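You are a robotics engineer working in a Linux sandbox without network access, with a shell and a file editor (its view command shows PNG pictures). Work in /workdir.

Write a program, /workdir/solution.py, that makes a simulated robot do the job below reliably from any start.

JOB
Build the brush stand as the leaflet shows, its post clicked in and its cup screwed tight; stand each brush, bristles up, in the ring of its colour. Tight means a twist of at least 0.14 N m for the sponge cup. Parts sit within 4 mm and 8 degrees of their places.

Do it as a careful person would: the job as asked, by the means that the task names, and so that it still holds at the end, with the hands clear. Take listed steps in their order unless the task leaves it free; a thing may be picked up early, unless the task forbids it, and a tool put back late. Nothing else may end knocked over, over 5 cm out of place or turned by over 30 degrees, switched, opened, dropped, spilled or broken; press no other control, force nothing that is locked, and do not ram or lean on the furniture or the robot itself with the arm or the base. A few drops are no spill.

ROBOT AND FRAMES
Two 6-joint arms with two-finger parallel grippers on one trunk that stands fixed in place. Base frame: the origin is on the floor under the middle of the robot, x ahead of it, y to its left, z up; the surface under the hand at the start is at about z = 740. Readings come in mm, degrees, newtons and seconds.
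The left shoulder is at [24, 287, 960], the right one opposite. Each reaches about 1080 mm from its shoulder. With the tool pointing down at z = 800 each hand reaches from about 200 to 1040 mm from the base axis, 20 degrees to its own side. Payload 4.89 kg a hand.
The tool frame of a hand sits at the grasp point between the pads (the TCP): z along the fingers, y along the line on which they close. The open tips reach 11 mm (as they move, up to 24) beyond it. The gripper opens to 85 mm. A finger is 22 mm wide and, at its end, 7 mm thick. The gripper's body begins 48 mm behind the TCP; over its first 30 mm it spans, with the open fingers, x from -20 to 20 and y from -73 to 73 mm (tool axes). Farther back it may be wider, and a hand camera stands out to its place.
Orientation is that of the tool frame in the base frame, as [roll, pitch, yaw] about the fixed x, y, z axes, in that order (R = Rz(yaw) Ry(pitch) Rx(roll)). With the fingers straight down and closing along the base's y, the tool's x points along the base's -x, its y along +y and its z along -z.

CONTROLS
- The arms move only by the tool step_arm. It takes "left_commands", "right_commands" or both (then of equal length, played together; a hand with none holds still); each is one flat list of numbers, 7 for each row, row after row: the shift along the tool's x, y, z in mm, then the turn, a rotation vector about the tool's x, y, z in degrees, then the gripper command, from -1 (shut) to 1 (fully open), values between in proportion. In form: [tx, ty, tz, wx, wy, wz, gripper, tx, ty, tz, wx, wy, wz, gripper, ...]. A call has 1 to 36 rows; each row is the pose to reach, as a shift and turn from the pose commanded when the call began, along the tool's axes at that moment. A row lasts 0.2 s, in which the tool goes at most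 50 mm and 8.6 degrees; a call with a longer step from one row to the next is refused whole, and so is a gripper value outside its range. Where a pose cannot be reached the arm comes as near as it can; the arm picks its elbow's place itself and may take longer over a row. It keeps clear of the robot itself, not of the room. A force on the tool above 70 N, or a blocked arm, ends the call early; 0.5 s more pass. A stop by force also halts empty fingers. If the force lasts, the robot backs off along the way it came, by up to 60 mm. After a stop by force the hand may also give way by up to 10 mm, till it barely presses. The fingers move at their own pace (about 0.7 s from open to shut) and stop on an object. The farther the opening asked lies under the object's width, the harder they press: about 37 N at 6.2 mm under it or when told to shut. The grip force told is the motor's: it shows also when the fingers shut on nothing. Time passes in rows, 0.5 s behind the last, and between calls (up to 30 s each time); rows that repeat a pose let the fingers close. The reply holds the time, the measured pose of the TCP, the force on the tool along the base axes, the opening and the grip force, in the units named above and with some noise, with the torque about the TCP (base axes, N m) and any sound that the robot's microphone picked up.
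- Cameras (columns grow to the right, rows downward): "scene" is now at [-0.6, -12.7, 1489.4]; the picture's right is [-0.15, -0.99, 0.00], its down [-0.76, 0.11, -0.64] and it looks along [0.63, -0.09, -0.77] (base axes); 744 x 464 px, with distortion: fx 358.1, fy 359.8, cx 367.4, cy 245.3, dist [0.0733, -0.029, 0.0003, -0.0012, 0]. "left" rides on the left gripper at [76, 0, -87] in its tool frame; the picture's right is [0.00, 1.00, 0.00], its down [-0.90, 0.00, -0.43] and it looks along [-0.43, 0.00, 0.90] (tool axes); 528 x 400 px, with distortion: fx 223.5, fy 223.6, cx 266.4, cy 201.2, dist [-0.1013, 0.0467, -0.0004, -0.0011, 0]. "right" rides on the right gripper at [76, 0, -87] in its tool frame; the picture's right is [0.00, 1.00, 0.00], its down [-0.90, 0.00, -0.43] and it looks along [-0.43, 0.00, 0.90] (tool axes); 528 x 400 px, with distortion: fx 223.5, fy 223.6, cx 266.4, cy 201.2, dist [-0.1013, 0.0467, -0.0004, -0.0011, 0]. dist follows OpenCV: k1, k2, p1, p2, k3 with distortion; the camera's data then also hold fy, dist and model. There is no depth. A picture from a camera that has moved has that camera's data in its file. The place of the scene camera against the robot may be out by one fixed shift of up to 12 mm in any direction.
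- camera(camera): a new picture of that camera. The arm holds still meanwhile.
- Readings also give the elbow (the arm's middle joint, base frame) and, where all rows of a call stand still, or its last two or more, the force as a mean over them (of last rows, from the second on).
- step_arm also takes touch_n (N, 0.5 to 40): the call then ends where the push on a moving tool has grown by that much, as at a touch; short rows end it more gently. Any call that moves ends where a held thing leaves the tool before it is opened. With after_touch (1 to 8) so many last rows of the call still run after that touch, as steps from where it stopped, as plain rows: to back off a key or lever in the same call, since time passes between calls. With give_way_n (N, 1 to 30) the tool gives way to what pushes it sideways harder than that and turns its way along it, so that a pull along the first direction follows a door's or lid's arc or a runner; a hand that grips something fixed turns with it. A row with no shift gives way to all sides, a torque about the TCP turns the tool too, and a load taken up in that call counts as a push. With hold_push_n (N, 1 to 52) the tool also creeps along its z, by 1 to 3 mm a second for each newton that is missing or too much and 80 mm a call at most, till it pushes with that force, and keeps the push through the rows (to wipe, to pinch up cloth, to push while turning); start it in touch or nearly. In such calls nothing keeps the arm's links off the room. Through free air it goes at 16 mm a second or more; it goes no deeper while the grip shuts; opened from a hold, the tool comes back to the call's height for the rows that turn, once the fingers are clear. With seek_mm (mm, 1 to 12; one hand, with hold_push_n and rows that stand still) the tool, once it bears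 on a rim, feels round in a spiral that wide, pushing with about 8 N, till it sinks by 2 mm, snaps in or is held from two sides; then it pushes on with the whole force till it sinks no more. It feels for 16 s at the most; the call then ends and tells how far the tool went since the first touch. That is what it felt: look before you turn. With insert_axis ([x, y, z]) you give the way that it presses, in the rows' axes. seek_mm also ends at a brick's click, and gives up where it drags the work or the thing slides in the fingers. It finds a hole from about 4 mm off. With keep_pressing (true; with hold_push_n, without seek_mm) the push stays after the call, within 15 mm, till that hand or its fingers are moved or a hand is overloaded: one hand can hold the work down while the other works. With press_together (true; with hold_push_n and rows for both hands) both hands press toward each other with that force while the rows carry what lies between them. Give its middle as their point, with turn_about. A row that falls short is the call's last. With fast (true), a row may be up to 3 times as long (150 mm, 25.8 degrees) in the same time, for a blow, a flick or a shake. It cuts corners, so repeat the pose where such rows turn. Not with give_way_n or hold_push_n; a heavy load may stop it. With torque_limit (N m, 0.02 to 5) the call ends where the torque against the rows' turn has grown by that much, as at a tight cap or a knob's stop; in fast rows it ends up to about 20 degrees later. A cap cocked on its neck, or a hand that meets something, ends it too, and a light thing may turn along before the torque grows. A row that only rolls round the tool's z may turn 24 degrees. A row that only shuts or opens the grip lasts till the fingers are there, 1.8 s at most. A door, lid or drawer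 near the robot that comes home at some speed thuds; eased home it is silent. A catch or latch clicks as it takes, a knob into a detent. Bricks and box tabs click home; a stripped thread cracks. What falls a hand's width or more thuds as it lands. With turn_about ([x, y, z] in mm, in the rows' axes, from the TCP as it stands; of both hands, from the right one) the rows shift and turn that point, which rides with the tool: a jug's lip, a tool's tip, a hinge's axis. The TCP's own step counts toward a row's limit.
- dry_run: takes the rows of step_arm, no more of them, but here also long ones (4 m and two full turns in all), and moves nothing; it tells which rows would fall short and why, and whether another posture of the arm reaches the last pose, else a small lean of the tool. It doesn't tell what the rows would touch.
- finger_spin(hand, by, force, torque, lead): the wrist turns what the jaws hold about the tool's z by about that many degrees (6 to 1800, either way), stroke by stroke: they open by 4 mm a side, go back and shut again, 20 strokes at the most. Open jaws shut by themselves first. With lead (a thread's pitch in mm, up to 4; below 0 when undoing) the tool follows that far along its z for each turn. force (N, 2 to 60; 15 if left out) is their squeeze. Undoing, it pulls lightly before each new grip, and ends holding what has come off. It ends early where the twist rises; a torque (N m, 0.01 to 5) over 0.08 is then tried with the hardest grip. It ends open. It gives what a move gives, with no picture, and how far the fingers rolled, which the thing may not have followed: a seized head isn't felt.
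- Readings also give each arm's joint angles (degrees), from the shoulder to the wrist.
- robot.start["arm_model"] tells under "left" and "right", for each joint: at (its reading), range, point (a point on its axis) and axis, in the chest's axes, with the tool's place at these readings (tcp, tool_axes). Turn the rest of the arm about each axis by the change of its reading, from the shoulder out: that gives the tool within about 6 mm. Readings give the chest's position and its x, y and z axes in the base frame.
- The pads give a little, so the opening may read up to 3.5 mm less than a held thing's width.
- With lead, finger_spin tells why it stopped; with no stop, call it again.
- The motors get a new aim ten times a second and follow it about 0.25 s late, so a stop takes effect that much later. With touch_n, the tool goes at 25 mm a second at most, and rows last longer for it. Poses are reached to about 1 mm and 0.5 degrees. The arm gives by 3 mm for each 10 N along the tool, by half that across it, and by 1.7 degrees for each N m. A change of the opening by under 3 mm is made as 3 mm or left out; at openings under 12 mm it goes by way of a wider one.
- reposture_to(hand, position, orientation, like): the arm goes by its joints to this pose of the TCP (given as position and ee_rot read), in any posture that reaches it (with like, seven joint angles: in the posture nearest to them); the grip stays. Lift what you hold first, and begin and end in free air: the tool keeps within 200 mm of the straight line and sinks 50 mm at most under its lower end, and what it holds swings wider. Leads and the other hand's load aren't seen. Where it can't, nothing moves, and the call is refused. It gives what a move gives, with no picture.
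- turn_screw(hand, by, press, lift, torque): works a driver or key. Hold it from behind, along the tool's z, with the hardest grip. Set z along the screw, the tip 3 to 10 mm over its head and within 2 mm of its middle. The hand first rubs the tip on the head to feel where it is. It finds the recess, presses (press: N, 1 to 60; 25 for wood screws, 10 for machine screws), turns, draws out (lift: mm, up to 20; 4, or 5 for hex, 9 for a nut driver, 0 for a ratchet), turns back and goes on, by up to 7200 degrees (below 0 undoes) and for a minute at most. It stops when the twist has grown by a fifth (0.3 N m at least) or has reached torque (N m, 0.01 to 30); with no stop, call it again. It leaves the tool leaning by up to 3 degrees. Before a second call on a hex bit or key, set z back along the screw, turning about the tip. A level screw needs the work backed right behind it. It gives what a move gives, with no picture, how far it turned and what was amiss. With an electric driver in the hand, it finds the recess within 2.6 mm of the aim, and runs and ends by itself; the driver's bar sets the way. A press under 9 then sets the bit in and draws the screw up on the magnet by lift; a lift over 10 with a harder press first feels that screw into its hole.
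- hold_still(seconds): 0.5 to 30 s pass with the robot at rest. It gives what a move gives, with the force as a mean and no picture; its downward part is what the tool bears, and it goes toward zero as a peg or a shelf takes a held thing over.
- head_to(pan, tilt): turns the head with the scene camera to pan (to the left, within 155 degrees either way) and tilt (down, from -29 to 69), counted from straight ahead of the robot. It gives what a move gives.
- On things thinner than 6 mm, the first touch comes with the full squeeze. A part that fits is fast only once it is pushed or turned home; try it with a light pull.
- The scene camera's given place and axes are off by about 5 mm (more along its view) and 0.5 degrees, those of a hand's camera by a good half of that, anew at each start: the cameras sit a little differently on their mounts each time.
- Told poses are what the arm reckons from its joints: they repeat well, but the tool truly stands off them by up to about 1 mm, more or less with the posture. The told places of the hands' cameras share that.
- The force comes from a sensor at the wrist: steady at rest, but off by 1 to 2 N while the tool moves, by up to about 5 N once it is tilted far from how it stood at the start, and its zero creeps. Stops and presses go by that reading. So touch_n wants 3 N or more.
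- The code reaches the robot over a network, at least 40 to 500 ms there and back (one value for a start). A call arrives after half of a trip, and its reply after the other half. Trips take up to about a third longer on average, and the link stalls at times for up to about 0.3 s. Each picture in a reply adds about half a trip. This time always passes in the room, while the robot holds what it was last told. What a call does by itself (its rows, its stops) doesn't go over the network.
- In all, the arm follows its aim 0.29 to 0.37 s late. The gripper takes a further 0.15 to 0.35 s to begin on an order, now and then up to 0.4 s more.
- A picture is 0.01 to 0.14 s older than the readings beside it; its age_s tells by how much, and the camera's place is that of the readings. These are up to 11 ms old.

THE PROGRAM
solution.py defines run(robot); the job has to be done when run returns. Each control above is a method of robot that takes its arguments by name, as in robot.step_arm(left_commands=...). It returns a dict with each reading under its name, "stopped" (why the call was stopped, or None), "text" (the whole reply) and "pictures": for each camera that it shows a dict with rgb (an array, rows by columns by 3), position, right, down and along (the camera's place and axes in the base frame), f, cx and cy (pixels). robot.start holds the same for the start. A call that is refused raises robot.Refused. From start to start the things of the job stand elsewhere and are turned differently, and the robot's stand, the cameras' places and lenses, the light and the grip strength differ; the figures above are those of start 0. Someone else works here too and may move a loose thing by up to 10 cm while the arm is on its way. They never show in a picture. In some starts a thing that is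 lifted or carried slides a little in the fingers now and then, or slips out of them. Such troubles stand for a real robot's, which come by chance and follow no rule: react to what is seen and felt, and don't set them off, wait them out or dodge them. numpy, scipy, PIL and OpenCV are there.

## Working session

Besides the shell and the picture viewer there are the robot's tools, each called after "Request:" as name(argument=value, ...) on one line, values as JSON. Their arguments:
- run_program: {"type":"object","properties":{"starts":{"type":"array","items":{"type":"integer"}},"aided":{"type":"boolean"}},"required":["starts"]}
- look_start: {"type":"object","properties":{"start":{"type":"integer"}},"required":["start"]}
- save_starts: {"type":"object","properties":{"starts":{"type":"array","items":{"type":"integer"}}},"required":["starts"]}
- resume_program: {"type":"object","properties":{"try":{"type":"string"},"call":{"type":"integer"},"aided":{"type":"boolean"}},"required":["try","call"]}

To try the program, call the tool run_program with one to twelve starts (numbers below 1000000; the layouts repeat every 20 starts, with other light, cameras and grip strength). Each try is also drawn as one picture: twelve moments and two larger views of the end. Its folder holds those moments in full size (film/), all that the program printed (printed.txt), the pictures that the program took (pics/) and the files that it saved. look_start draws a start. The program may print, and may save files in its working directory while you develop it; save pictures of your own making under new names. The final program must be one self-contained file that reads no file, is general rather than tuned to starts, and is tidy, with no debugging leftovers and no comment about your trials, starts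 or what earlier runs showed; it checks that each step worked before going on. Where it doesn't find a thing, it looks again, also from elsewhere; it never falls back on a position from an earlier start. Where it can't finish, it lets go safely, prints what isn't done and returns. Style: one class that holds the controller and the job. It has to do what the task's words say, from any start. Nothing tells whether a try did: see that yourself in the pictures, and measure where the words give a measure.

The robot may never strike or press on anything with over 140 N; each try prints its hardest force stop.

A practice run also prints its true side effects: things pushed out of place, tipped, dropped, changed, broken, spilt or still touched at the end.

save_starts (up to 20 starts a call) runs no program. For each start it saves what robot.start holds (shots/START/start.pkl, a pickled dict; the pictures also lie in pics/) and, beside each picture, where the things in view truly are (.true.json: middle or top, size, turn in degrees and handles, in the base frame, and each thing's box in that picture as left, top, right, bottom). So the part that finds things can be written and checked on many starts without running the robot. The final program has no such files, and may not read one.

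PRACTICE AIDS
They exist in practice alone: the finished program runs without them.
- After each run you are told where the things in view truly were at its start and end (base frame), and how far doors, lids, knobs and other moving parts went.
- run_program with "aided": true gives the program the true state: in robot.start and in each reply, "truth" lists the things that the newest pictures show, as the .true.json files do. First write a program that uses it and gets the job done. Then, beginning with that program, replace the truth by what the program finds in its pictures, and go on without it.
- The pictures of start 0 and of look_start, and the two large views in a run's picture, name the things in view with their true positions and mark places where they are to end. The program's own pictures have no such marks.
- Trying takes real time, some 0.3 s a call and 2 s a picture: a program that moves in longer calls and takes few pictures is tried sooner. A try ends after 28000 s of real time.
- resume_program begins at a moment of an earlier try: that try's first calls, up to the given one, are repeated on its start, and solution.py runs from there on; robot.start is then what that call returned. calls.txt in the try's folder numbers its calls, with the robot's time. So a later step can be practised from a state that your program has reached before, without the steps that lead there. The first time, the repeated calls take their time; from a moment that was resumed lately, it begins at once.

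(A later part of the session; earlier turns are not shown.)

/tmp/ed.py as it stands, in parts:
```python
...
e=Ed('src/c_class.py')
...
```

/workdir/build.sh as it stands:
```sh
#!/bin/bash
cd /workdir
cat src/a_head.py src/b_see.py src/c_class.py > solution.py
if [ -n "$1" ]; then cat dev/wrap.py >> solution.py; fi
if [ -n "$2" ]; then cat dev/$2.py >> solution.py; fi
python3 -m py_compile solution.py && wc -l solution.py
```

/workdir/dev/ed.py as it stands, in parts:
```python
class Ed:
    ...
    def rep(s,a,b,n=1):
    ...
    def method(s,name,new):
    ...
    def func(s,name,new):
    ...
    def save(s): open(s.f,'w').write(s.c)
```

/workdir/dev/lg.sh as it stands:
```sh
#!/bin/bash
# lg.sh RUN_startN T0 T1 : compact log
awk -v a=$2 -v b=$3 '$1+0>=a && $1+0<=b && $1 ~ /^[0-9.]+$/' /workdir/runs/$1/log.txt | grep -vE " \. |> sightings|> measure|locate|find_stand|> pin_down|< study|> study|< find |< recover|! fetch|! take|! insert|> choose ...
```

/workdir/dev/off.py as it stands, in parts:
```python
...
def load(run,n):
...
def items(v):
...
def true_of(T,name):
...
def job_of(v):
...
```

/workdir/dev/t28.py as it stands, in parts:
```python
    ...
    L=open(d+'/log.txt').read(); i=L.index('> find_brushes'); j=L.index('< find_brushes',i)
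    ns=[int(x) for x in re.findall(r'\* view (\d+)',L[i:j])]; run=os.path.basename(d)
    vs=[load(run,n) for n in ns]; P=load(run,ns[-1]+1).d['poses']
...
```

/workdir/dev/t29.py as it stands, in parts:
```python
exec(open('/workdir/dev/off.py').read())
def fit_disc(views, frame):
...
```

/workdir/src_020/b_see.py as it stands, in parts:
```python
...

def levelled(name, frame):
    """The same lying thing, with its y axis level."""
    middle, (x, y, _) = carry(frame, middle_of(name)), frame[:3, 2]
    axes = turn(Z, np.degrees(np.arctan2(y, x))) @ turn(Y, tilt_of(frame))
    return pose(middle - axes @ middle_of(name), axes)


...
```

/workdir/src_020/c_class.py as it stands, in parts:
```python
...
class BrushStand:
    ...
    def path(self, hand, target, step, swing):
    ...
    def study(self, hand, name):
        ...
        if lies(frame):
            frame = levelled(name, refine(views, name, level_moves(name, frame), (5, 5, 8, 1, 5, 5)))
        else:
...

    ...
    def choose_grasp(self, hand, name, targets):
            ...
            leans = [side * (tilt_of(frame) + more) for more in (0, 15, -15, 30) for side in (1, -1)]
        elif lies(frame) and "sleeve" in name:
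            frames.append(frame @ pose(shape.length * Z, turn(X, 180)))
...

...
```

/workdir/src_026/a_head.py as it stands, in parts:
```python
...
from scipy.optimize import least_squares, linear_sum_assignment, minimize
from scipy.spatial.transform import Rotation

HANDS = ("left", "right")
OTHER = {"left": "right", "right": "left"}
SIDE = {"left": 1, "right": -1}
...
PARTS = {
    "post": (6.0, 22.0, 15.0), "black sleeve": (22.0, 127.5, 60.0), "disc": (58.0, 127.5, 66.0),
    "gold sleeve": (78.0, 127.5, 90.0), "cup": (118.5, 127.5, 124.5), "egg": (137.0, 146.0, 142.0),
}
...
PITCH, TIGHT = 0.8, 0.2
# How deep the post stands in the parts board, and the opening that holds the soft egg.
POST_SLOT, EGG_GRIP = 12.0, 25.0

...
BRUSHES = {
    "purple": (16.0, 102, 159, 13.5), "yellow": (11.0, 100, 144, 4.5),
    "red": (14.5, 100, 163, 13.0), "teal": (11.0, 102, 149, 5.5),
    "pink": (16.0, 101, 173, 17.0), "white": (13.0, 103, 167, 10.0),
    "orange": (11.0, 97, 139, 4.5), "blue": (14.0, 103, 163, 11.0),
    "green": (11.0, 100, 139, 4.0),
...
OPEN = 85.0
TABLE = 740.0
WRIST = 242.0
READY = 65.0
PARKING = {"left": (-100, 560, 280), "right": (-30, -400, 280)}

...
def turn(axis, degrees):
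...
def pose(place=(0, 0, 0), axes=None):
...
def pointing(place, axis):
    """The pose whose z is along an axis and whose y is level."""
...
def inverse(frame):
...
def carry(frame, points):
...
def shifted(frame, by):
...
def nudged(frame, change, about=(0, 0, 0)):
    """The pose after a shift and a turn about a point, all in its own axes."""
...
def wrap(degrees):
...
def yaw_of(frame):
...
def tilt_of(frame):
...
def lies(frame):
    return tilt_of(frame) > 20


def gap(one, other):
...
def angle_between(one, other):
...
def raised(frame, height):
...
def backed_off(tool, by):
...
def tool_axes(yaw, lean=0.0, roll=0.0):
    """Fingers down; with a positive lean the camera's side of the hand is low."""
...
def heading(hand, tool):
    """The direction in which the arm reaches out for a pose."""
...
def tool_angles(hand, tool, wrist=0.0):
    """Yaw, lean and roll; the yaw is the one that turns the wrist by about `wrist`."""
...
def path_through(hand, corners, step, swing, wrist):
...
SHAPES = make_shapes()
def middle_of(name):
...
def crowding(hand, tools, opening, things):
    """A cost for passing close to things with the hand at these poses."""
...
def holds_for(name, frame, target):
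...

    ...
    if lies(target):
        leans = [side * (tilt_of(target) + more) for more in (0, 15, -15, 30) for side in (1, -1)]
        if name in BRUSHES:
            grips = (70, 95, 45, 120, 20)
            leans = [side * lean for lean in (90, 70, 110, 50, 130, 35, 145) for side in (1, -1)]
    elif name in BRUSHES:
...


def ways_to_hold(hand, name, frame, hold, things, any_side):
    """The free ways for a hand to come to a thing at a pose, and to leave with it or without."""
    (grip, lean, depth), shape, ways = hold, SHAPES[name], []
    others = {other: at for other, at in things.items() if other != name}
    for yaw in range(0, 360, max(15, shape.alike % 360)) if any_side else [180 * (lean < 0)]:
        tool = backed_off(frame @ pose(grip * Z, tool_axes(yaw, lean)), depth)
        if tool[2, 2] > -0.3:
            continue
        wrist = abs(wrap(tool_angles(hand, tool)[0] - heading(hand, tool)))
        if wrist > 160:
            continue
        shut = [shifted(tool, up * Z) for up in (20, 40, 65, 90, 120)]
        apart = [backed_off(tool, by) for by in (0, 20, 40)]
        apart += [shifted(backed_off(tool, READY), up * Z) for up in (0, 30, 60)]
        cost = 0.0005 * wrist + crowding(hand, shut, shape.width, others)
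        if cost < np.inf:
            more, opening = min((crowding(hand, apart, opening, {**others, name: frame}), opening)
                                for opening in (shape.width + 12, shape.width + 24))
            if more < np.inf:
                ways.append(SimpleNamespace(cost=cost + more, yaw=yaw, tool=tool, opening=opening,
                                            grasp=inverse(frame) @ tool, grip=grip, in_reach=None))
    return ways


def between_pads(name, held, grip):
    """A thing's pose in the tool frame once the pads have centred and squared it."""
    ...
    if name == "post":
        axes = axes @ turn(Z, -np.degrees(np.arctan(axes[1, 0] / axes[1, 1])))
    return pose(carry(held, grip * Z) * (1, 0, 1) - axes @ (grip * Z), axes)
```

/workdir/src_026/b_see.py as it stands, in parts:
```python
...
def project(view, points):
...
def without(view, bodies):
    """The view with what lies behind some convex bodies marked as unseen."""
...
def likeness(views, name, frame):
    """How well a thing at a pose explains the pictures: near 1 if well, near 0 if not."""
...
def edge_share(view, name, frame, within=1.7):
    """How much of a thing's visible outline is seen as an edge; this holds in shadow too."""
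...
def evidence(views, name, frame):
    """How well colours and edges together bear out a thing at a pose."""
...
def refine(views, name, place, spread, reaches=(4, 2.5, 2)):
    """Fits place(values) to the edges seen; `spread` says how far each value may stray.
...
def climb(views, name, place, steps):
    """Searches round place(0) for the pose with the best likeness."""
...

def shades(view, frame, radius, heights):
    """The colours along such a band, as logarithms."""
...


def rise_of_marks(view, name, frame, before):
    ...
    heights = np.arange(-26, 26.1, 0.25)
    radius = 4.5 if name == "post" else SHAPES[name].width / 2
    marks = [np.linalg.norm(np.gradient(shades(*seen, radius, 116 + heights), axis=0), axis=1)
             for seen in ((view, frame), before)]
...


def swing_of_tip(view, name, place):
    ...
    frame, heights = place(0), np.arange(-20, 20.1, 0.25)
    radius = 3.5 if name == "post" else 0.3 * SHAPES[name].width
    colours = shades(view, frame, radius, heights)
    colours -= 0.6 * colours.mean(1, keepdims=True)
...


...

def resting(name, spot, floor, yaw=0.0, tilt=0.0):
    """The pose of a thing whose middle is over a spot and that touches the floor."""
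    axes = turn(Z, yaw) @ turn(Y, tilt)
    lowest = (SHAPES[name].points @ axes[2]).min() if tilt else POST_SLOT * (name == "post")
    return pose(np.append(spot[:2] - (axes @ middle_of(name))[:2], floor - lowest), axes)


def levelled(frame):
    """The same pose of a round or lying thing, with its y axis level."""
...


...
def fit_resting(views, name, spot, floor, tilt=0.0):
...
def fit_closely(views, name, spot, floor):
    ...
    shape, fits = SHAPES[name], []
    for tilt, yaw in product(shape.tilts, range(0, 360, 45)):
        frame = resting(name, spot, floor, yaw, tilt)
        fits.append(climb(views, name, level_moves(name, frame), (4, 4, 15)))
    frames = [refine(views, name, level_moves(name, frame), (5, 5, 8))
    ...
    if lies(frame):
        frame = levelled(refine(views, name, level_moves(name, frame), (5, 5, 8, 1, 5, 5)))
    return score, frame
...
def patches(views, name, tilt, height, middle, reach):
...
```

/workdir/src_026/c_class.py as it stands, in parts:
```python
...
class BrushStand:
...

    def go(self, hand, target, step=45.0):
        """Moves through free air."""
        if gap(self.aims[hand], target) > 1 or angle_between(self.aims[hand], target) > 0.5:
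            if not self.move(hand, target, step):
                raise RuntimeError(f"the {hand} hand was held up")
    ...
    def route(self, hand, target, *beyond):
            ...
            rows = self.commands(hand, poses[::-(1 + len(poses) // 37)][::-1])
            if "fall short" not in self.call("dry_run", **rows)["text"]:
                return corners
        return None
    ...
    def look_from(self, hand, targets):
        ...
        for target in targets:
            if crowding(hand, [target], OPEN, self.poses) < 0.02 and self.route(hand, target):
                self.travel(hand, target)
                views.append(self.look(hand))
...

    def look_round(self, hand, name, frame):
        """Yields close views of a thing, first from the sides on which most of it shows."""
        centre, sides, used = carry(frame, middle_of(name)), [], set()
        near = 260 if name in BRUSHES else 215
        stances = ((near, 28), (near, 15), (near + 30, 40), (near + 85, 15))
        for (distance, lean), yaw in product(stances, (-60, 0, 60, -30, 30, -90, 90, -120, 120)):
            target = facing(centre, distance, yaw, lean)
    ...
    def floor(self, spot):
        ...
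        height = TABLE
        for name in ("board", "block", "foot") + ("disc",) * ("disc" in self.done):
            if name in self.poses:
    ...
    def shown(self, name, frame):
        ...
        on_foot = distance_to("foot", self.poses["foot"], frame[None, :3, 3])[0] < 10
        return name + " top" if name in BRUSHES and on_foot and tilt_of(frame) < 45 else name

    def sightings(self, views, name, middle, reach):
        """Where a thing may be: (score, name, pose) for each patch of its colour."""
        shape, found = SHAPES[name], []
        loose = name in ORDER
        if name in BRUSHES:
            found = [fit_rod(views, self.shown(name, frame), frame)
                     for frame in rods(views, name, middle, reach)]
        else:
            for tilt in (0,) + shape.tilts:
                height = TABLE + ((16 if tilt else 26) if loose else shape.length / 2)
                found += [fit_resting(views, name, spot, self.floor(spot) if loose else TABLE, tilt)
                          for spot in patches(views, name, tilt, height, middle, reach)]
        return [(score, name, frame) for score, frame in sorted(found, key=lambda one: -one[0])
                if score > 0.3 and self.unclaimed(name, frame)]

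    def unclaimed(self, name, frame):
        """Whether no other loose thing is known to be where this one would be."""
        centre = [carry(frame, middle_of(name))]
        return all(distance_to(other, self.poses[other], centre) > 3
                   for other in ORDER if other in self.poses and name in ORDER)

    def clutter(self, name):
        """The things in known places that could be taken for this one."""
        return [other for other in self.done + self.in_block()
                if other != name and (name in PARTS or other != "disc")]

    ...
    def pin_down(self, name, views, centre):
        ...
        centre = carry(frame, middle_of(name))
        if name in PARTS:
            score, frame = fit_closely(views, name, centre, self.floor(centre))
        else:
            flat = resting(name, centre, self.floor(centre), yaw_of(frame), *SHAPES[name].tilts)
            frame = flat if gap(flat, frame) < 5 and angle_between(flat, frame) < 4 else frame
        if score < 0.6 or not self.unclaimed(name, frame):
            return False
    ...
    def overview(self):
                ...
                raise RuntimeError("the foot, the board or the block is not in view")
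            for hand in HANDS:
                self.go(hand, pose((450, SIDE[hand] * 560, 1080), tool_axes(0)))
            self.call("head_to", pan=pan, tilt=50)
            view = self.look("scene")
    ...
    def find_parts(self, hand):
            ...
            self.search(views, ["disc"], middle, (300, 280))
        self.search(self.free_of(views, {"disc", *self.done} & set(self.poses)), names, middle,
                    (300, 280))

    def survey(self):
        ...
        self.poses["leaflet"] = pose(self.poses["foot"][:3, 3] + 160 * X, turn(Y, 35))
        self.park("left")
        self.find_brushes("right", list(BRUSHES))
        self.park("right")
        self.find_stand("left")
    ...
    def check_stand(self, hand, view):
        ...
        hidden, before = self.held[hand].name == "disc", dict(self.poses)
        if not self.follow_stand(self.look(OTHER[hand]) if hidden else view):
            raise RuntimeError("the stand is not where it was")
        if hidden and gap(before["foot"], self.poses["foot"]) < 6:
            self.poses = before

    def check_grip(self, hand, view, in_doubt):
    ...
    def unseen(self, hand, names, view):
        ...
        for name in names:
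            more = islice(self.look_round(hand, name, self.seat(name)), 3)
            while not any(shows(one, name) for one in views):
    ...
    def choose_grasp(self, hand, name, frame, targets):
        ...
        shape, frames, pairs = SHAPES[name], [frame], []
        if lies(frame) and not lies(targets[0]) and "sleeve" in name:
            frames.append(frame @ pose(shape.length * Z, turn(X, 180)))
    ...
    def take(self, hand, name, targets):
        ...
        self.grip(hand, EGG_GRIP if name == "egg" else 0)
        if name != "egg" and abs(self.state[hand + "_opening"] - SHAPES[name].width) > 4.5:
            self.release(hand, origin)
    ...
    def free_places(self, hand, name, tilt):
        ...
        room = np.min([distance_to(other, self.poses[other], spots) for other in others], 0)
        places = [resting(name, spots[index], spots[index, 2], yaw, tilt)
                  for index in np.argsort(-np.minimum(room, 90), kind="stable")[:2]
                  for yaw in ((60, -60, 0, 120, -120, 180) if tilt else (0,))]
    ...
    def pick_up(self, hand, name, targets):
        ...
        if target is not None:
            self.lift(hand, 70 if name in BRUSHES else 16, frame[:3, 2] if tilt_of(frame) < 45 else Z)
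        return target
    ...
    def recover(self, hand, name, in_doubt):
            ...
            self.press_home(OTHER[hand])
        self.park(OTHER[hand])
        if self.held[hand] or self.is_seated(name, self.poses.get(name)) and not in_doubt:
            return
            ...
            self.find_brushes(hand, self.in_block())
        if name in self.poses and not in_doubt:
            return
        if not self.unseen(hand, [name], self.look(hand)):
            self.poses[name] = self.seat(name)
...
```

View /workdir/pics/a.png

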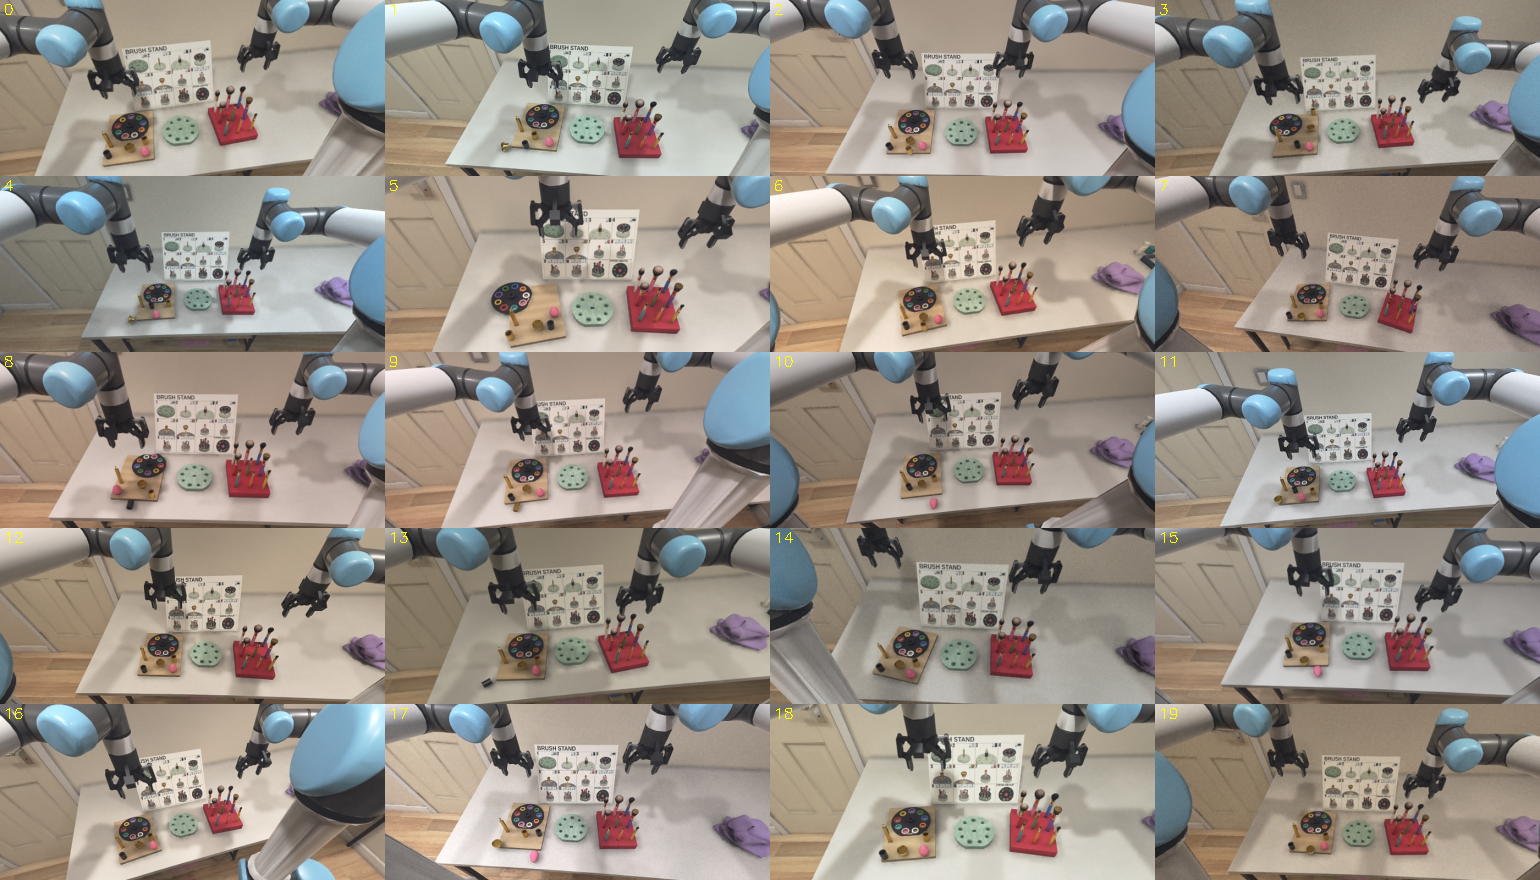

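```bash
cd /workdir && cat > dev/p1.py <<'E'
exec(open('/workdir/dev/ed.py').read())
a=Ed('src/a_head.py')
a.rep('''PARKING = {"left": (-100, 560, 280), "right": (-30, -400, 280)}''',
'''# From the foot, to a hand's own side: where it waits, and from where it watches the stand.
PARKING, LOOKOUT = (-100, 560, 280), (-30, 400, 280)''')
a.rep('''    return tilt_of(frame) > 20
''','''    return tilt_of(frame) > 45


def spin_of(frame):
    """How far a lying thing is rolled about its axis, in whole quarter turns."""
    return 90 * round(np.degrees(np.arctan2(frame[2, 1], -frame[2, 0])) / 90)
''')
a.rep('''        leans = [side * (tilt_of(target) + more) for more in (0, 15, -15, 30) for side in (1, -1)]
        if name in BRUSHES:''','''        leans = [side * (tilt_of(target) + more) for more in (0, 15, -15, 30) for side in (1, -1)]
        if name == "post" or "sleeve" in name:
            grips = [share * grips[0] for share in (1, 0.7, 0.4)]
        elif name in BRUSHES:''')
a.func('ways_to_hold','''
def ways_to_hold(hand, name, frame, hold, things, any_side):
    """The free ways for a hand to come to a thing at a pose, and to leave with it or without."""
    (grip, lean, depth), shape, ways = hold, SHAPES[name], []
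    others = {other: at for other, at in things.items() if other != name}
    yaws = range(0, 360, 90 if name == "post" else 15)
    for yaw in yaws if any_side else [180 * (lean < 0) - spin_of(frame)]:
        tool = backed_off(frame @ pose(grip * Z, tool_axes(yaw, lean)), depth)
        wrist = abs(wrap(tool_angles(hand, tool)[0] - heading(hand, tool)))
        if tool[2, 2] > -0.3 or wrist > 160:
            continue
        width = POST_THICKNESS if name == "post" and yaw % 180 else shape.width
        shut = [shifted(tool, up * Z) for up in (20, 40, 65, 90, 120)]
        apart = [backed_off(tool, by) for by in (0, 20, 40)]
        apart += [shifted(backed_off(tool, READY), up * Z) for up in (0, 30, 60)]
        cost = 0.0005 * wrist + 0.1 * (shape.width - width) + crowding(hand, shut, width, others)
        if cost < np.inf:
            more, opening = min((crowding(hand, apart, opening, {**others, name: frame}), opening)
                                for opening in (width + 12, width + 24))
            if more < np.inf:
                ways.append(SimpleNamespace(
                    cost=cost + more, yaw=yaw, tool=tool, opening=opening, width=width, grip=grip,
                    grasp=inverse(frame) @ tool, in_reach=None))
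    return ways
''')
a.rep('''        axes = axes @ turn(Z, -np.degrees(np.arctan(axes[1, 0] / axes[1, 1])))''',
'''        axes = axes @ turn(Z, 45 - (np.degrees(np.arctan2(axes[1, 0], axes[1, 1])) + 45) % 90)''')
a.rep('''# How deep the post stands in the parts board, and the opening that holds the soft egg.
POST_SLOT, EGG_GRIP = 12.0, 25.0''','''# How deep the post stands in the parts board, and how thick it is across its broad faces.
POST_SLOT, POST_THICKNESS = 12.0, 9.0
# The opening that holds the soft egg.
EGG_GRIP = 25.0''')
a.save()

b=Ed('src/b_see.py')
b.rep('''def shades(view, frame, radius, heights):''','''def half_depth(view, name, frame):
    """How far a held long thing stands out from its axis towards the camera."""
    flat_on = name == "post" and abs(view.frame[:3, 0] @ frame[:3, 1]) > 0.7
    return (POST_THICKNESS if flat_on else SHAPES[name].width) / 2


def shades(view, frame, radius, heights):''')
b.rep('''    radius = 4.5 if name == "post" else SHAPES[name].width / 2
''','''    radius = half_depth(view, name, frame)
''')
b.rep('''    radius = 3.5 if name == "post" else 0.3 * SHAPES[name].width
''','''    radius = (0.8 if name == "post" else 0.6) * half_depth(view, name, frame)
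''')
b.rep('''def resting(name, spot, floor, yaw=0.0, tilt=0.0):''','''def resting(name, spot, floor, yaw=0.0, tilt=0.0, spin=0.0):''')
b.rep('''    axes = turn(Z, yaw) @ turn(Y, tilt)
    lowest''','''    axes = turn(Z, yaw) @ turn(Y, tilt) @ turn(Z, spin)
    lowest''')
b.func('levelled','''
def levelled(name, frame):
    """The same pose of a round thing with its y axis level, or of the post lying on a face."""
    spin = spin_of(frame) if name == "post" else 0
    return pointing(frame[:3, 3], frame[:3, 2]) @ pose(axes=turn(Z, spin))
''')
b.rep('''    for tilt, yaw in product(shape.tilts, range(0, 360, 45)):
        frame = resting(name, spot, floor, yaw, tilt)
''','''    for angles in product(range(0, 360, 45), shape.tilts, (0, 90) if name == "post" else (0,)):
        frame = resting(name, spot, floor, *angles)
''')
b.rep('''        frame = levelled(refine(views''','''        frame = levelled(name, refine(views''')
b.func('fit_rod','''
def fit_freely(views, name, frame):
    """The evidence and pose of a brush or the disc that is near a pose, at any slant."""
    def moves(near):
        return lambda values: nudged(near, np.append(values, 0)[:6], middle_of(name))

    for steps in [(6, 6, 12, 8, 8, 6), (3, 3, 5, 4, 4, 3)] if name == "disc" else [(3, 3, 6, 3, 3)]:
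        frame = climb(views, name, moves(frame), steps)[1]
    frame = refine(views, name, moves(frame), [4] * len(steps))
    return evidence(views, name, frame), frame if name == "disc" else levelled(name, frame)
''')
b.save()

c=Ed('src/c_class.py')
c.rep('''    def go(self, hand, target, step=45.0):
        """Moves through free air."""
        if gap(self.aims[hand], target) > 1 or angle_between(self.aims[hand], target) > 0.5:
            if not self.move(hand, target, step):''','''    def keeps_apart(self, hand, corners):
        """Whether a way from where a hand is stays well off the other hand."""
        spine = np.linspace(0, -WRIST, 5)[:, None] * Z
        other = carry(self.tool(OTHER[hand]), spine)
        tools = path_through(hand, [self.aims[hand], *corners], 30, 15, self.wrist(hand))
        gaps = [cdist(carry(tool, spine), other).min() for tool in [self.aims[hand], *tools]]
        return min(gaps) > min(200, gaps[0] - 5)

    def go(self, hand, target, step=45.0):
        """Moves through free air."""
        if gap(self.aims[hand], target) > 1 or angle_between(self.aims[hand], target) > 0.5:
            if not (self.keeps_apart(hand, [target]) and self.move(hand, target, step)):''')
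c.rep('''            if "fall short" not in self.call("dry_run", **rows)["text"]:
''','''            if (self.keeps_apart(hand, [*corners, *beyond])
                    and "fall short" not in self.call("dry_run", **rows)["text"]):
''')
c.method('park','''
    def park(self, hand, offset=PARKING):
        """Takes a hand to its own side, facing the stand."""
        spot = self.poses["foot"][:3, 3] + np.multiply(offset, (1, SIDE[hand], 1))
        target = pose(spot, tool_axes(-SIDE[hand] * 85, 25))
        if gap(self.tool(hand), target) > 30:
            self.travel(hand, target)
''')
c.rep('''            if crowding(hand, [target], OPEN, self.poses) < 0.02 and self.route(hand, target):
''','''            if (crowding(hand, [target], OPEN, self.poses) < 0.02
                    and self.route(hand, target, raised(target, 1050))):
''')
c.rep('''        for name in ("board", "block", "foot") + ("disc",) * ("disc" in self.done):''','''        for name in ("board", "block", "foot", "disc"):''')
c.method('sightings','''
    def sightings(self, views, name, middle, reach):
        """Where a thing may be: (score, name, pose) for each patch of its colour."""
        def spots(height, tilt=0):
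            return patches(views, name, tilt, TABLE + height, middle, reach)

        if name in BRUSHES:
            found = [fit_freely(views, self.shown(name, frame), frame)
                     for frame in rods(views, name, middle, reach)]
        elif name == "disc":
            found = [fit_freely(views, name, fit_resting(views, name, spot, TABLE + floor)[1])
                     for spot, floor in product(spots(26)[:2], (16, 45))]
        elif name in PARTS:
            levels = (0, PARTS["disc"][0]) if "disc" in self.done else (0,)
            found = [fit_resting(views, name, spot, self.floor(spot), tilt)
                     for level, tilt in product(levels, (0, *SHAPES[name].tilts))
                     for spot in spots(level + (16 if tilt else 26), tilt)]
        else:
            found = [fit_resting(views, name, spot, TABLE) for spot in spots(middle_of(name)[2])]
        return [(score, name, frame) for score, frame in sorted(found, key=lambda one: -one[0])
                if score > 0.3 and frame[0, 3] > 240 and self.unclaimed(name, frame)]
''')
c.rep('''        return [other for other in self.done + self.in_block()
                if other != name and (name in PARTS or other != "disc")]''','''        return [other for other in self.done + self.in_block() if other not in (name, "disc")]''')
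c.rep('''        if name in PARTS:
            score, frame = fit_closely(views, name, centre, self.floor(centre))
        else:
''','''        if name in PARTS:
            on_floor = fit_closely(views, name, centre, self.floor(centre))
            if name != "disc" or on_floor[0] > score - 0.1:
                score, frame = on_floor
        else:
''')
c.rep('''        self.search(self.free_of(views, {"disc", *self.done} & set(self.poses)), names, middle,
                    (300, 280))''','''        hidden = ({"disc"} ^ set(self.done)) & set(self.poses)
        self.search(self.free_of(views, hidden), names, middle, (300, 280))''')
c.rep('''        if not self.follow_stand(self.look(OTHER[hand]) if hidden else view):
            raise RuntimeError("the stand is not where it was")
        if hidden and gap(before["foot"], self.poses["foot"]) < 6:
            self.poses = before
''','''        there = self.follow_stand(self.look(OTHER[hand]) if hidden else view)
        if hidden:
            there, self.poses = there and gap(before["foot"], self.poses["foot"]) < 12, before
        if not there:
            raise RuntimeError("the stand is not where it was")
''')
c.rep('''        if lies(frame) and not lies(targets[0]) and "sleeve" in name:''','''        if lies(frame) and "sleeve" in name:''')
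c.rep('''abs(self.state[hand + "_opening"] - SHAPES[name].width) > 4.5''','''abs(self.state[hand + "_opening"] - take.width) > 4.5''')
c.rep('''        places = [resting(name, spots[index], spots[index, 2], yaw, tilt)
''','''        spin = spin_of(self.poses[name]) if name == "post" else 0
        places = [resting(name, spots[index], spots[index, 2], yaw, tilt, spin)
''')
c.rep('''frame[:3, 2] if tilt_of(frame) < 45 else Z)''','''Z if lies(frame) else frame[:3, 2])''')
c.rep('''on_foot and tilt_of(frame) < 45 else name''','''on_foot and not lies(frame) else name''')
c.rep('''        if name in self.poses and not in_doubt:
            return
''','''        if name in self.poses and not in_doubt and (name in BRUSHES or self.study(hand, name)):
            return
''')
c.rep('''                self.park(OTHER[hand])
                self.install(hand, name)''','''                self.park(OTHER[hand], LOOKOUT if name == "disc" else PARKING)
                self.install(hand, name)''')
c.rep('''            for hand in HANDS:
                self.park(hand)
            loose =''','''            self.park("left")
            self.park("right", LOOKOUT)
            loose =''')
c.save()
a=Ed('src/a_head.py')
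a.rep('''from scipy.spatial.transform import Rotation''','''from scipy.spatial.distance import cdist
from scipy.spatial.transform import Rotation''').save()
E
python3 dev/p1.py && ./build.sh dev e13 && grep -n "lies(\|levelled(\|fit_rod" src/*.py
```

```text
1870 solution.py
src/a_head.py:133:def lies(frame):
src/a_head.py:415:    if lies(target):
src/a_head.py:424:    elif lies(frame):
src/a_head.py:426:    return [(grip, lean, grasp_depth(name, target if lies(target) else frame, grip, lean))
src/b_see.py:307:def levelled(name, frame):
src/b_see.py:339:    score, frame = max(((evidence(views, name, frame) - 0.08 * lies(frame), frame)
src/b_see.py:341:    if lies(frame):
src/b_see.py:342:        frame = levelled(name, refine(views, name, level_moves(name, frame), (5, 5, 8, 1, 5, 5)))
src/b_see.py:415:    return evidence(views, name, frame), frame if name == "disc" else levelled(name, frame)
src/c_class.py:224:        return name + " top" if name in BRUSHES and on_foot and not lies(frame) else name
src/c_class.py:295:        if name == "post" and not lies(frame):
src/c_class.py:318:        turns = name in ("foot", "disc") or lies(frame)
src/c_class.py:484:        if lies(frame) and "sleeve" in name:
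src/c_class.py:488:            takes = ways_to_hold(hand, name, frame, hold, self.poses, name in BRUSHES or not lies(frame))
src/c_class.py:490:                puts = ways_to_hold(hand, name, target, hold, self.poses, not lies(target))
src/c_class.py:641:        if self.height(hand) > place[2, 3] - TABLE + 8 and not lies(place):
src/c_class.py:668:            self.lift(hand, 70 if name in BRUSHES else 16, Z if lies(frame) else frame[:3, 2])
src/c_class.py:695:            if name == "cup" and lies(self.poses[name]):
src/c_class.py:700:            awkward = lies(self.poses[name]) or name in BRUSHES
```

```bash
cd /workdir && cat > dev/t30.py <<'E'
exec(open('/workdir/dev/off.py').read())
import re,os,collections
res=collections.defaultdict(list)
P=list(PARTS)
for d in sorted(glob.glob('/workdir/runs/02[1356]_start*')):
    r=os.path.basename(d)
    for f in sorted(glob.glob(d+'/v/*.pkl')):
        D=pickle.load(open(f,'rb'))
        tag=D['tag'].split()
        if not tag or tag[0] not in('install','unseen') or any(D['held'].values()) or 'foot' not in D['poses']: continue
        done=D['done']
        if not done or done[-1] not in PARTS: continue
        v=load(r,int(f[-7:-4])); j=job_of(v)
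        n=done[-1]
        if tag[0]=='install' :
            j.follow_stand(v)
        for nm,pres in ((n,1),)+(((P[P.index(n)+1],0),) if n!='egg' else ()):
            s=j.seat(nm); t=true_of(D['truth'].values(),nm)
            if t is not None: pres=int(np.linalg.norm(carry(s,middle_of(nm))-t['centre'])<9)
            res[nm,pres].append((round(float(likeness([v],nm,s)),2),round(float(edge_share(v,nm,s)),2),tag[0][0],r[1:3]+r[9:],f[-7:-4]))
for k in sorted(res):
    a=np.array([x[:2] for x in res[k]]); print(k,len(a),'like',np.percentile(a[:,0],[0,10,50,90,100]),'edge',np.percentile(a[:,1],[0,10,50,90,100]),'sum',np.percentile(a.sum(1),[0,10,50,90,100]))
    L=sorted(res[k],key=lambda x:(x[0]+x[1])*(1 if k[1] else -1))[:4]; print('    ',L)
E
time python3 dev/t30.py
```

```text
('black sleeve', 0) 42 like [0.02 0.06 0.1  0.18 0.26] edge [-0.28 -0.24 -0.19 -0.13 -0.08] sum [-0.21 -0.15 -0.08 -0.    0.18]
     [(0.26, -0.08, 'u', '26185', '019'), (0.17, -0.13, 'i', '23128', '018'), (0.16, -0.13, 'i', '21121', '018'), (0.14, -0.14, 'i', '23135', '018')]
('black sleeve', 1) 91 like [0.41 0.51 0.65 0.75 0.87] edge [0.23 0.42 0.62 0.73 0.8 ] sum [0.71 0.98 1.28 1.45 1.67]
     [(0.42, 0.29, 'u', '26180', '066'), (0.42, 0.29, 'u', '26180', '100'), (0.41, 0.31, 'u', '26180', '134'), (0.54, 0.23, 'u', '26185', '227')]
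('cup', 0) 81 like [-0.15 -0.01  0.13  0.2   0.26] edge [-0.11 -0.06  0.09  0.22  0.28] sum [-0.16  0.01  0.19  0.37  0.5 ]
     [(0.26, 0.24, 'u', '26181', '096'), (0.26, 0.2, 'u', '26181', '120'), (0.17, 0.28, 'i', '25163', '043'), (0.18, 0.24, 'i', '26182', '055')]
('cup', 1) 39 like [0.35 0.45 0.79 0.87 0.9 ] edge [-0.1  -0.01  0.5   0.63  0.66] sum [0.28 0.42 1.2  1.45 1.56]
     [(0.35, -0.07, 'i', '23132', '074'), (0.41, -0.1, 'i', '21123', '051'), (0.41, -0.04, 'i', '25162', '051'), (0.35, 0.05, 'i', '21124', '066')]
('disc', 0) 91 like [-0.01  0.    0.02  0.03  0.04] edge [-0.14 -0.08 -0.03  0.03  0.05] sum [-0.12 -0.07 -0.02  0.05  0.07]
     [(0.02, 0.05, 'i', '26188', '050'), (0.01, 0.05, 'i', '25167', '026'), (0.01, 0.05, 'u', '26185', '196'), (0.01, 0.05, 'i', '26187', '038')]
('disc', 1) 61 like [0.41 0.43 0.54 0.57 0.6 ] edge [0.3  0.56 0.91 0.92 0.92] sum [0.81 1.   1.45 1.49 1.51]
     [(0.51, 0.3, 'u', '26189', '088'), (0.49, 0.37, 'u', '26189', '089'), (0.5, 0.43, 'u', '26187', '182'), (0.44, 0.54, 'u', '26187', '183')]
('egg', 0) 39 like [-0.16 -0.01  0.    0.    0.  ] edge [-0.2  -0.1  -0.01  0.2   0.38] sum [-0.2  -0.11 -0.02  0.2   0.38]
     [(-0.0, 0.38, 'u', '26182', '133'), (0.0, 0.25, 'i', '23135', '051'), (0.0, 0.25, 'u', '26182', '078'), (0.0, 0.21, 'i', '21130', '052')]
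('egg', 1) 68 like [0.54 0.72 0.81 0.88 0.89] edge [0.12 0.36 0.59 0.71 0.75] sum [0.66 1.14 1.42 1.55 1.64]
     [(0.54, 0.12, 'u', '25171', '246'), (0.58, 0.12, 'u', '25171', '131'), (0.6, 0.24, 'u', '25171', '069'), (0.61, 0.36, 'u', '25171', '281')]
('gold sleeve', 0) 61 like [0.08 0.09 0.12 0.15 0.17] edge [-0.19 -0.12 -0.03  0.07  0.12] sum [-0.1   0.    0.1   0.17  0.21]
     [(0.09, 0.12, 'u', '26187', '158'), (0.12, 0.09, 'i', '26189', '058'), (0.13, 0.07, 'i', '21121', '035'), (0.12, 0.08, 'i', '25163', '035')]
('gold sleeve', 1) 81 like [0.09 0.17 0.33 0.56 0.68] edge [-0.04  0.11  0.32  0.48  0.67] sum [0.19 0.34 0.66 0.94 1.25]
     [(0.15, 0.04, 'u', '26181', '166'), (0.26, -0.04, 'u', '26181', '190'), (0.09, 0.16, 'u', '26189', '146'), (0.23, 0.03, 'u', '26181', '096')]
('post', 1) 42 like [0.26 0.33 0.41 0.51 0.56] edge [0.33 0.37 0.45 0.53 0.63] sum [0.65 0.76 0.87 0.95 1.06]
     [(0.26, 0.39, 'i', '26185', '018'), (0.34, 0.37, 'i', '26181', '018'), (0.29, 0.42, 'i', '26192', '018'), (0.31, 0.43, 'i', '21125', '018')]
real	0m47.985s
user	0m40.315s
sys	0m2.637s
```

```bash
cd /workdir && cat > dev/t31.py <<'E'
exec(open('/workdir/dev/off.py').read())
import re,os,collections
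out=[]
for d in sorted(glob.glob('/workdir/runs/02[1356]_start*')):
    r=os.path.basename(d); k=0
    for f in sorted(glob.glob(d+'/v/*.pkl')):
        D=pickle.load(open(f,'rb'))
        done=D['done']
        if not done or done[-1] != 'gold sleeve' or D['tag'].split()[0] in('insert',) or D['camera']=='scene': continue
        v=load(r,int(f[-7:-4])); j=job_of(v); s=j.seat('gold sleeve'); c=carry(s,20*Z); e=v.frame[:3,3]-c
        px=project(v,c)
        if not(20<px[0]<500 and 20<px[1]<380) or v.seen[int(px[1]),int(px[0])]<1 or np.linalg.norm(e)>480: continue
        k+=1
        if k>12: break
        out.append((np.degrees(np.arcsin(e[2]/np.linalg.norm(e))),np.linalg.norm(e),np.degrees(np.arctan2(-e[1],-e[0])),likeness([v],'gold sleeve',s),edge_share(v,'gold sleeve',s)))
a=np.array(out)
for lo,hi in((20,35),(35,42),(42,50),(50,58),(58,66),(66,90)):
  for d0,d1 in((0,200),(200,260),(260,500)):
    m=(a[:,0]>=lo)&(a[:,0]<hi)&(a[:,1]>=d0)&(a[:,1]<d1)
    if m.sum(): print(lo,hi,d0,m.sum(),np.percentile(a[m,3],[0,10,50,90]),np.percentile(a[m,4],[0,10,50,90]))
E
time python3 dev/t31.py; grep -n "unseen gold\|> unseen" -A8 runs/026_start192/log.txt | grep -E "view|score" | head -30
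```

```text
20 35 0 2 [0.64 0.65 0.66 0.68] [0.53 0.54 0.58 0.62]
20 35 200 2 [0.6  0.61 0.66 0.71] [0.45 0.47 0.53 0.59]
20 35 260 16 [0.37 0.47 0.69 0.77] [0.03 0.25 0.52 0.69]
35 42 260 9 [0.36 0.37 0.49 0.61] [0.25 0.29 0.43 0.56]
50 58 200 9 [0.09 0.11 0.22 0.31] [0.03 0.06 0.17 0.31]
50 58 260 3 [0.37 0.39 0.47 0.5 ] [0.17 0.18 0.22 0.23]
58 66 0 16 [0.22 0.24 0.34 0.44] [0.28 0.31 0.36 0.4 ]
58 66 260 8 [0.04 0.17 0.4  0.43] [0.08 0.13 0.3  0.42]
66 90 0 18 [0.15 0.18 0.34 0.44] [0.27 0.32 0.36 0.39]
66 90 260 14 [0.16 0.18 0.33 0.48] [-0.09 -0.05  0.11  0.21]
152- 106.3    * view 19 left
153- 106.3     score [('post', 0.29)]
224- 158.5     score [('black sleeve', 0.7)]
297- 210.2     score [('disc', 0.54)]
470- 335.4    * view 57 left
472- 338.6    * view 58 left
474- 342.0    * view 59 left
475- 342.0     score [('gold sleeve', 0.15)]
530- 383.3     score [('gold sleeve', 0.53)]
534- 383.3   * view 67 left
543- 383.3     score [('gold sleeve', 0.56)]
625- 548.0     score [('cup', 0.54)]
791- 666.1     score [('egg', 0.74)]
real	0m9.152s
user	0m8.242s
sys	0m0.770s
```

```bash
cd /workdir && cat > dev/p2.py <<'E'
exec(open('/workdir/dev/ed.py').read())
c=Ed('src/c_class.py')
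c.rep('''    def look_round(self, hand, name, frame):
        """Yields close views of a thing, first from the sides on which most of it shows."""
''','''    def look_round(self, hand, name, frame, from_low=False):
        """Yields close views of a thing, first from the sides on which most of it shows."""
''')
c.rep('''        stances = ((near, 28), (near, 15), (near + 30, 40), (near + 85, 15))
''','''        stances = [(290, 42)] * from_low + [(near, 28), (near, 15), (near + 30, 40), (near + 85, 15)]
''')
c.rep('''self.look_round(hand, name, self.seat(name)), 3)''','''self.look_round(hand, name, self.seat(name), from_low=True), 3)''')
c.save()
E
python3 dev/p2.py && ./build.sh dev e13
cat > dev/t32.py <<'E'
# replay pin_down / sightings on logged views of run 026
exec(open('/workdir/dev/off.py').read())
def test(r,ns,name,close):
    vs=[load(r,n) for n in ns]; j=job_of(vs[0]); j.poses.pop(name,None)
    T=[true_of(v.d['truth'].values(),name) for v in vs]; T=[t for t in T if t][0]
    vs=j.free_of(vs,j.clutter(name)); t=time.time(); c=np.array(T['centre'])
    if close:
        ok=j.pin_down(name,vs,c+(8,-6,0)); f=j.poses.get(name)
        print(r,name,'true',c,T['yaw']+90,T['tilt'],'->',ok,f is not None and (carry(f,middle_of(name)+4*X*(name=='disc'))-c,round(yaw_of(f),1),round(tilt_of(f),1),spin_of(f)),'%.1fs'%(time.time()-t))
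    else:
        F=j.sightings(vs,name,c+(30,50,0),(300,280))
        print(r,name,'true',c,T['tilt'],[(round(float(s),2),np.round(carry(f,middle_of(name))-c).astype(int).tolist(),int(tilt_of(f))) for s,_,f in F],'%.1fs'%(time.time()-t))
if __name__=='__main__':
  for r,ns in (('026_start180',range(59,63)),('026_start185',range(36,40)),('026_start191',range(35,39)),('026_start181',range(34,38))): test(r,ns,'disc',0)
  for r,ns in (('026_start180',range(71,74)),('026_start181',range(38,41))): test(r,ns,'disc',1)
E
python3 dev/t32.py; for s in 180 181 182 183 185 187 189 190 191 193; do echo == $s; grep -E "DROP" runs/026_start$s/log.txt | cut -c1-80; done; dev/lg.sh 026_start183 90 260 150 | head -40
```

```text
1870 solution.py
026_start180 disc true [598.  44. 787.] 14 [(1.22, [-5, 0, -1], 14), (1.22, [-5, 0, -1], 14)] 4.5s
026_start185 disc true [551.  25. 793.] 22 [(1.22, [-4, -2, 1], 22)] 4.1s
026_start191 disc true [698.  47. 771.] 3 [(1.26, [-4, 0, 0], 3), (1.26, [-4, 0, 0], 3)] 4.3s
026_start181 disc true [612. 254. 766.] 0 [(1.28, [-5, 0, -1], 0), (1.28, [-5, 0, -1], 0)] 4.0s
026_start180 disc true [598.  44. 787.] -1.0 14 -> True (array([ 0.11, -0.04, -1.39]), np.float64(-1.1), np.float64(14.4), -90) 3.9s
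026_start181 disc true [612. 254. 766.] -1.0 0 -> True (array([-0.25, -0.24, -0.46]), np.float64(-1.3), np.float64(0.2), 0) 3.8s
== 180
 135.8    DROP black sleeve tip at [493.  205.6 892.5]
 340.2    DROP disc tip at [594.1  47.  892.5]
== 181
 571.7    DROP cup tip at [573.1  58.6 892.5]
== 182
 134.4    DROP black sleeve tip at [416.9 341.6 892.5]
 518.1    DROP egg tip at [511.2  17.8 911. ]
== 183
  81.7    DROP post tip at [626.8 247.6 807. ]
== 185
 225.9    DROP disc tip at [556.9  72.3 892.5]
== 187
 138.8    DROP black sleeve tip at [484.8 382.4 892.5]
 316.6    DROP gold sleeve tip at [606.7 105.  892.5]
== 189
 109.0    DROP post tip at [482.4 270.6 807. ]
1140.3    DROP cup tip at [517.9 -31.7 892.5]
== 190
== 191
 246.3    DROP disc tip at [685.5  10.2 892.5]
== 193
v17 v18  109.5 > find_parts left
v19 v20 v21 v22  123.4 > search ['disc']
 123.4 [(0.52, [734, 256, 766], 0)]
 123.4 < search []  disc [737.8 255.7 766. ] yaw -9.1 tilt 0.0 | err [-1.2 -0.3 0. ] yaw -9.0 tilt 0
 123.4 > search ['post', 'black sleeve', 'gold sleeve', 'cup', 'egg']
 123.4 [(0.56, [632, 154, 760], 89), (0.54, [630, 169, 760], 89)]
 123.4 [(0.79, [582, 179, 774], 0), (0.59, [581, 179, 770], 89)]
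 123.4 [(0.61, [808, 112, 776], 0), (0.58, [816, 113, 770], 89), (0.56, [683, 121, 776], 0), (0.54, [690, 120, 770], 89), (0.31, [628, 193, 770], 89)]
 123.4 [(0.84, [686, 119, 770], 0), (0.84, [690, 118, 774], 69), (0.51, [810, 112, 770], 0), (0.5, [813, 112, 774], 69)]
 123.4 [(0.89, [561, 119, 783], 0), (0.78, [561, 113, 773], 114), (0.77, [561, 112, 775], 95), (0.75, [561, 113, 777], 77)]
 123.4 < search []  
 123.4 < find_parts 
 123.4 > install left post
v23 v24 v25  140.6 [(0.64, [632, 155, 760], 89), (0.6, [632, 170, 760], 89)]
 140.6 < pin_down False 
 140.6 > find left post
v26 v27 v28 v29  157.8 [(0.58, [632, 157, 760], 89), (0.55, [630, 172, 760], 89)]
v30 v31 v32  172.0 [(0.64, [633, 155, 760], 89), (0.61, [632, 171, 760], 89)]
 172.0 < pin_down False 
v33 v34 v35  189.6 [(0.64, [633, 155, 760], 89), (0.61, [633, 171, 760], 89)]
 189.6 < pin_down False 
v36 v37 v38  205.8 []
v39 v40 v41 v42  217.2 [(0.64, [633, 155, 760], 89), (0.62, [632, 170, 760], 89), (0.34, [814, 114, 804], 0)]
v43 v44 v45  232.2 [(0.63, [632, 155, 760], 89), (0.6, [632, 171, 760], 89)]
 232.2 < pin_down False 
v46 v47 v48  247.0 [(0.64, [633, 155, 760], 89), (0.61, [632, 171, 760], 89)]
 247.0 < pin_down False 
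v49 grep: runs/026_start190/log.txt: No such file or directory
grep: runs/026_start193/log.txt: No such file or directory
```

```bash
cd /workdir && ls runs | grep 026; cat > dev/t33.py <<'E'
__name__='x'
exec(open('/workdir/dev/t32.py').read())
test('026_start183',range(23,26),'post',1)
test('026_start183',range(30,33),'post',1)
import re
for r,name,t0 in (('026_start181','cup',571),('026_start182','egg',518),('026_start187','gold sleeve',316),('026_start189','cup',1140)):
    L=open(glob.glob(f'/workdir/runs/{r}*')[0]+'/log.txt').read().split('\n'); ns=[];on=0
    for l in L:
        if l[:6].strip().replace('.','').isdigit() and float(l[:6])>t0:
            if '> find_parts' in l: on=1
            m=re.search(r'\* view (\d+)',l)
            if on and m: ns.append(int(m[1]))
    test(r,ns[:4],name,0)
    test(r,ns[4:8],name,0)
E
python3 dev/t33.py
```

```text
026_start180
026_start181
026_start182
026_start183
026_start185
026_start186
026_start187
026_start188
026_start189
026_start191
026_start192
026_start194
026_start183 post true [631. 156. 763.] -86.0 90 -> True (array([ 0.04, -0.33, -0.53]), np.float64(1.8), np.float64(89.7), 90) 2.4s
026_start183 post true [631. 156. 763.] -86.0 90 -> True (array([-0.26, -0.7 ,  0.16]), np.float64(-178.0), np.float64(90.1), 90) 2.4s
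026_start181 cup true [572.  57. 817.] 0 [(0.73, [2, -4, 5], 69), (0.71, [-1, 0, 1], 0)] 0.8s
026_start181 cup true [572.  57. 817.] 0 [(0.73, [0, 0, 1], 0), (0.72, [3, 1, 5], 69)] 1.0s
026_start182 egg true [527.  63. 821.] 91 [(0.8, [-1, 0, 1], 114), (0.8, [-2, 1, 2], 95), (0.75, [4, -2, 5], 77), (0.61, [-2, 2, 10], 0), (0.44, [-111, -243, -62], 95), (0.43, [-111, -242, -60], 77), (0.38, [62, -191, -26], 95), (0.36, [-110, -234, -64], 114), (0.36, [64, -188, -28], 114), (0.34, [62, -190, -24], 77), (0.33, [57, -183, -18], 0), (0.32, [-113, -215, -18], 0)] 4.2s
026_start182 egg true [527.  63. 821.] 91 [(0.82, [-1, 0, 2], 95), (0.8, [0, 0, 1], 114), (0.7, [3, -1, 5], 77), (0.52, [5, -5, 10], 0), (0.4, [27, -214, -24], 77), (0.36, [27, -207, -18], 0), (0.36, [3, -206, -28], 114), (0.35, [2, -205, -28], 114), (0.33, [-102, -204, -26], 95), (0.33, [-103, -201, -24], 77), (0.33, [-98, -218, -62], 95), (0.31, [-104, -194, -28], 114), (0.31, [-99, -204, -28], 114), (0.31, [60, -207, -28], 114), (0.3, [60, -206, -26], 95)] 3.9s
026_start187 gold sleeve true [607. 108. 824.] 0 [(0.45, [2, -3, 0], 0), (0.42, [7, -12, -6], 89), (0.32, [51, -11, -6], 89)] 1.3s
026_start187 gold sleeve true [607. 108. 824.] 0 [(0.33, [-1, -1, 0], 0), (0.32, [51, -20, -6], 89)] 1.3s
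026_start189 cup true [518. -19. 822.] 69 [(0.74, [0, 1, 0], 69), (0.72, [-2, 6, -4], 0), (0.72, [-2, 6, -4], 0)] 1.1s
026_start189 cup true [518. -19. 822.] 69 [(0.64, [1, 1, 0], 69), (0.64, [1, 1, 0], 69), (0.58, [0, 5, -4], 0), (0.57, [0, 5, -4], 0)] 1.2s
```

```bash
cd /workdir; ./build.sh dev e13
```

```text
1870 solution.py
```

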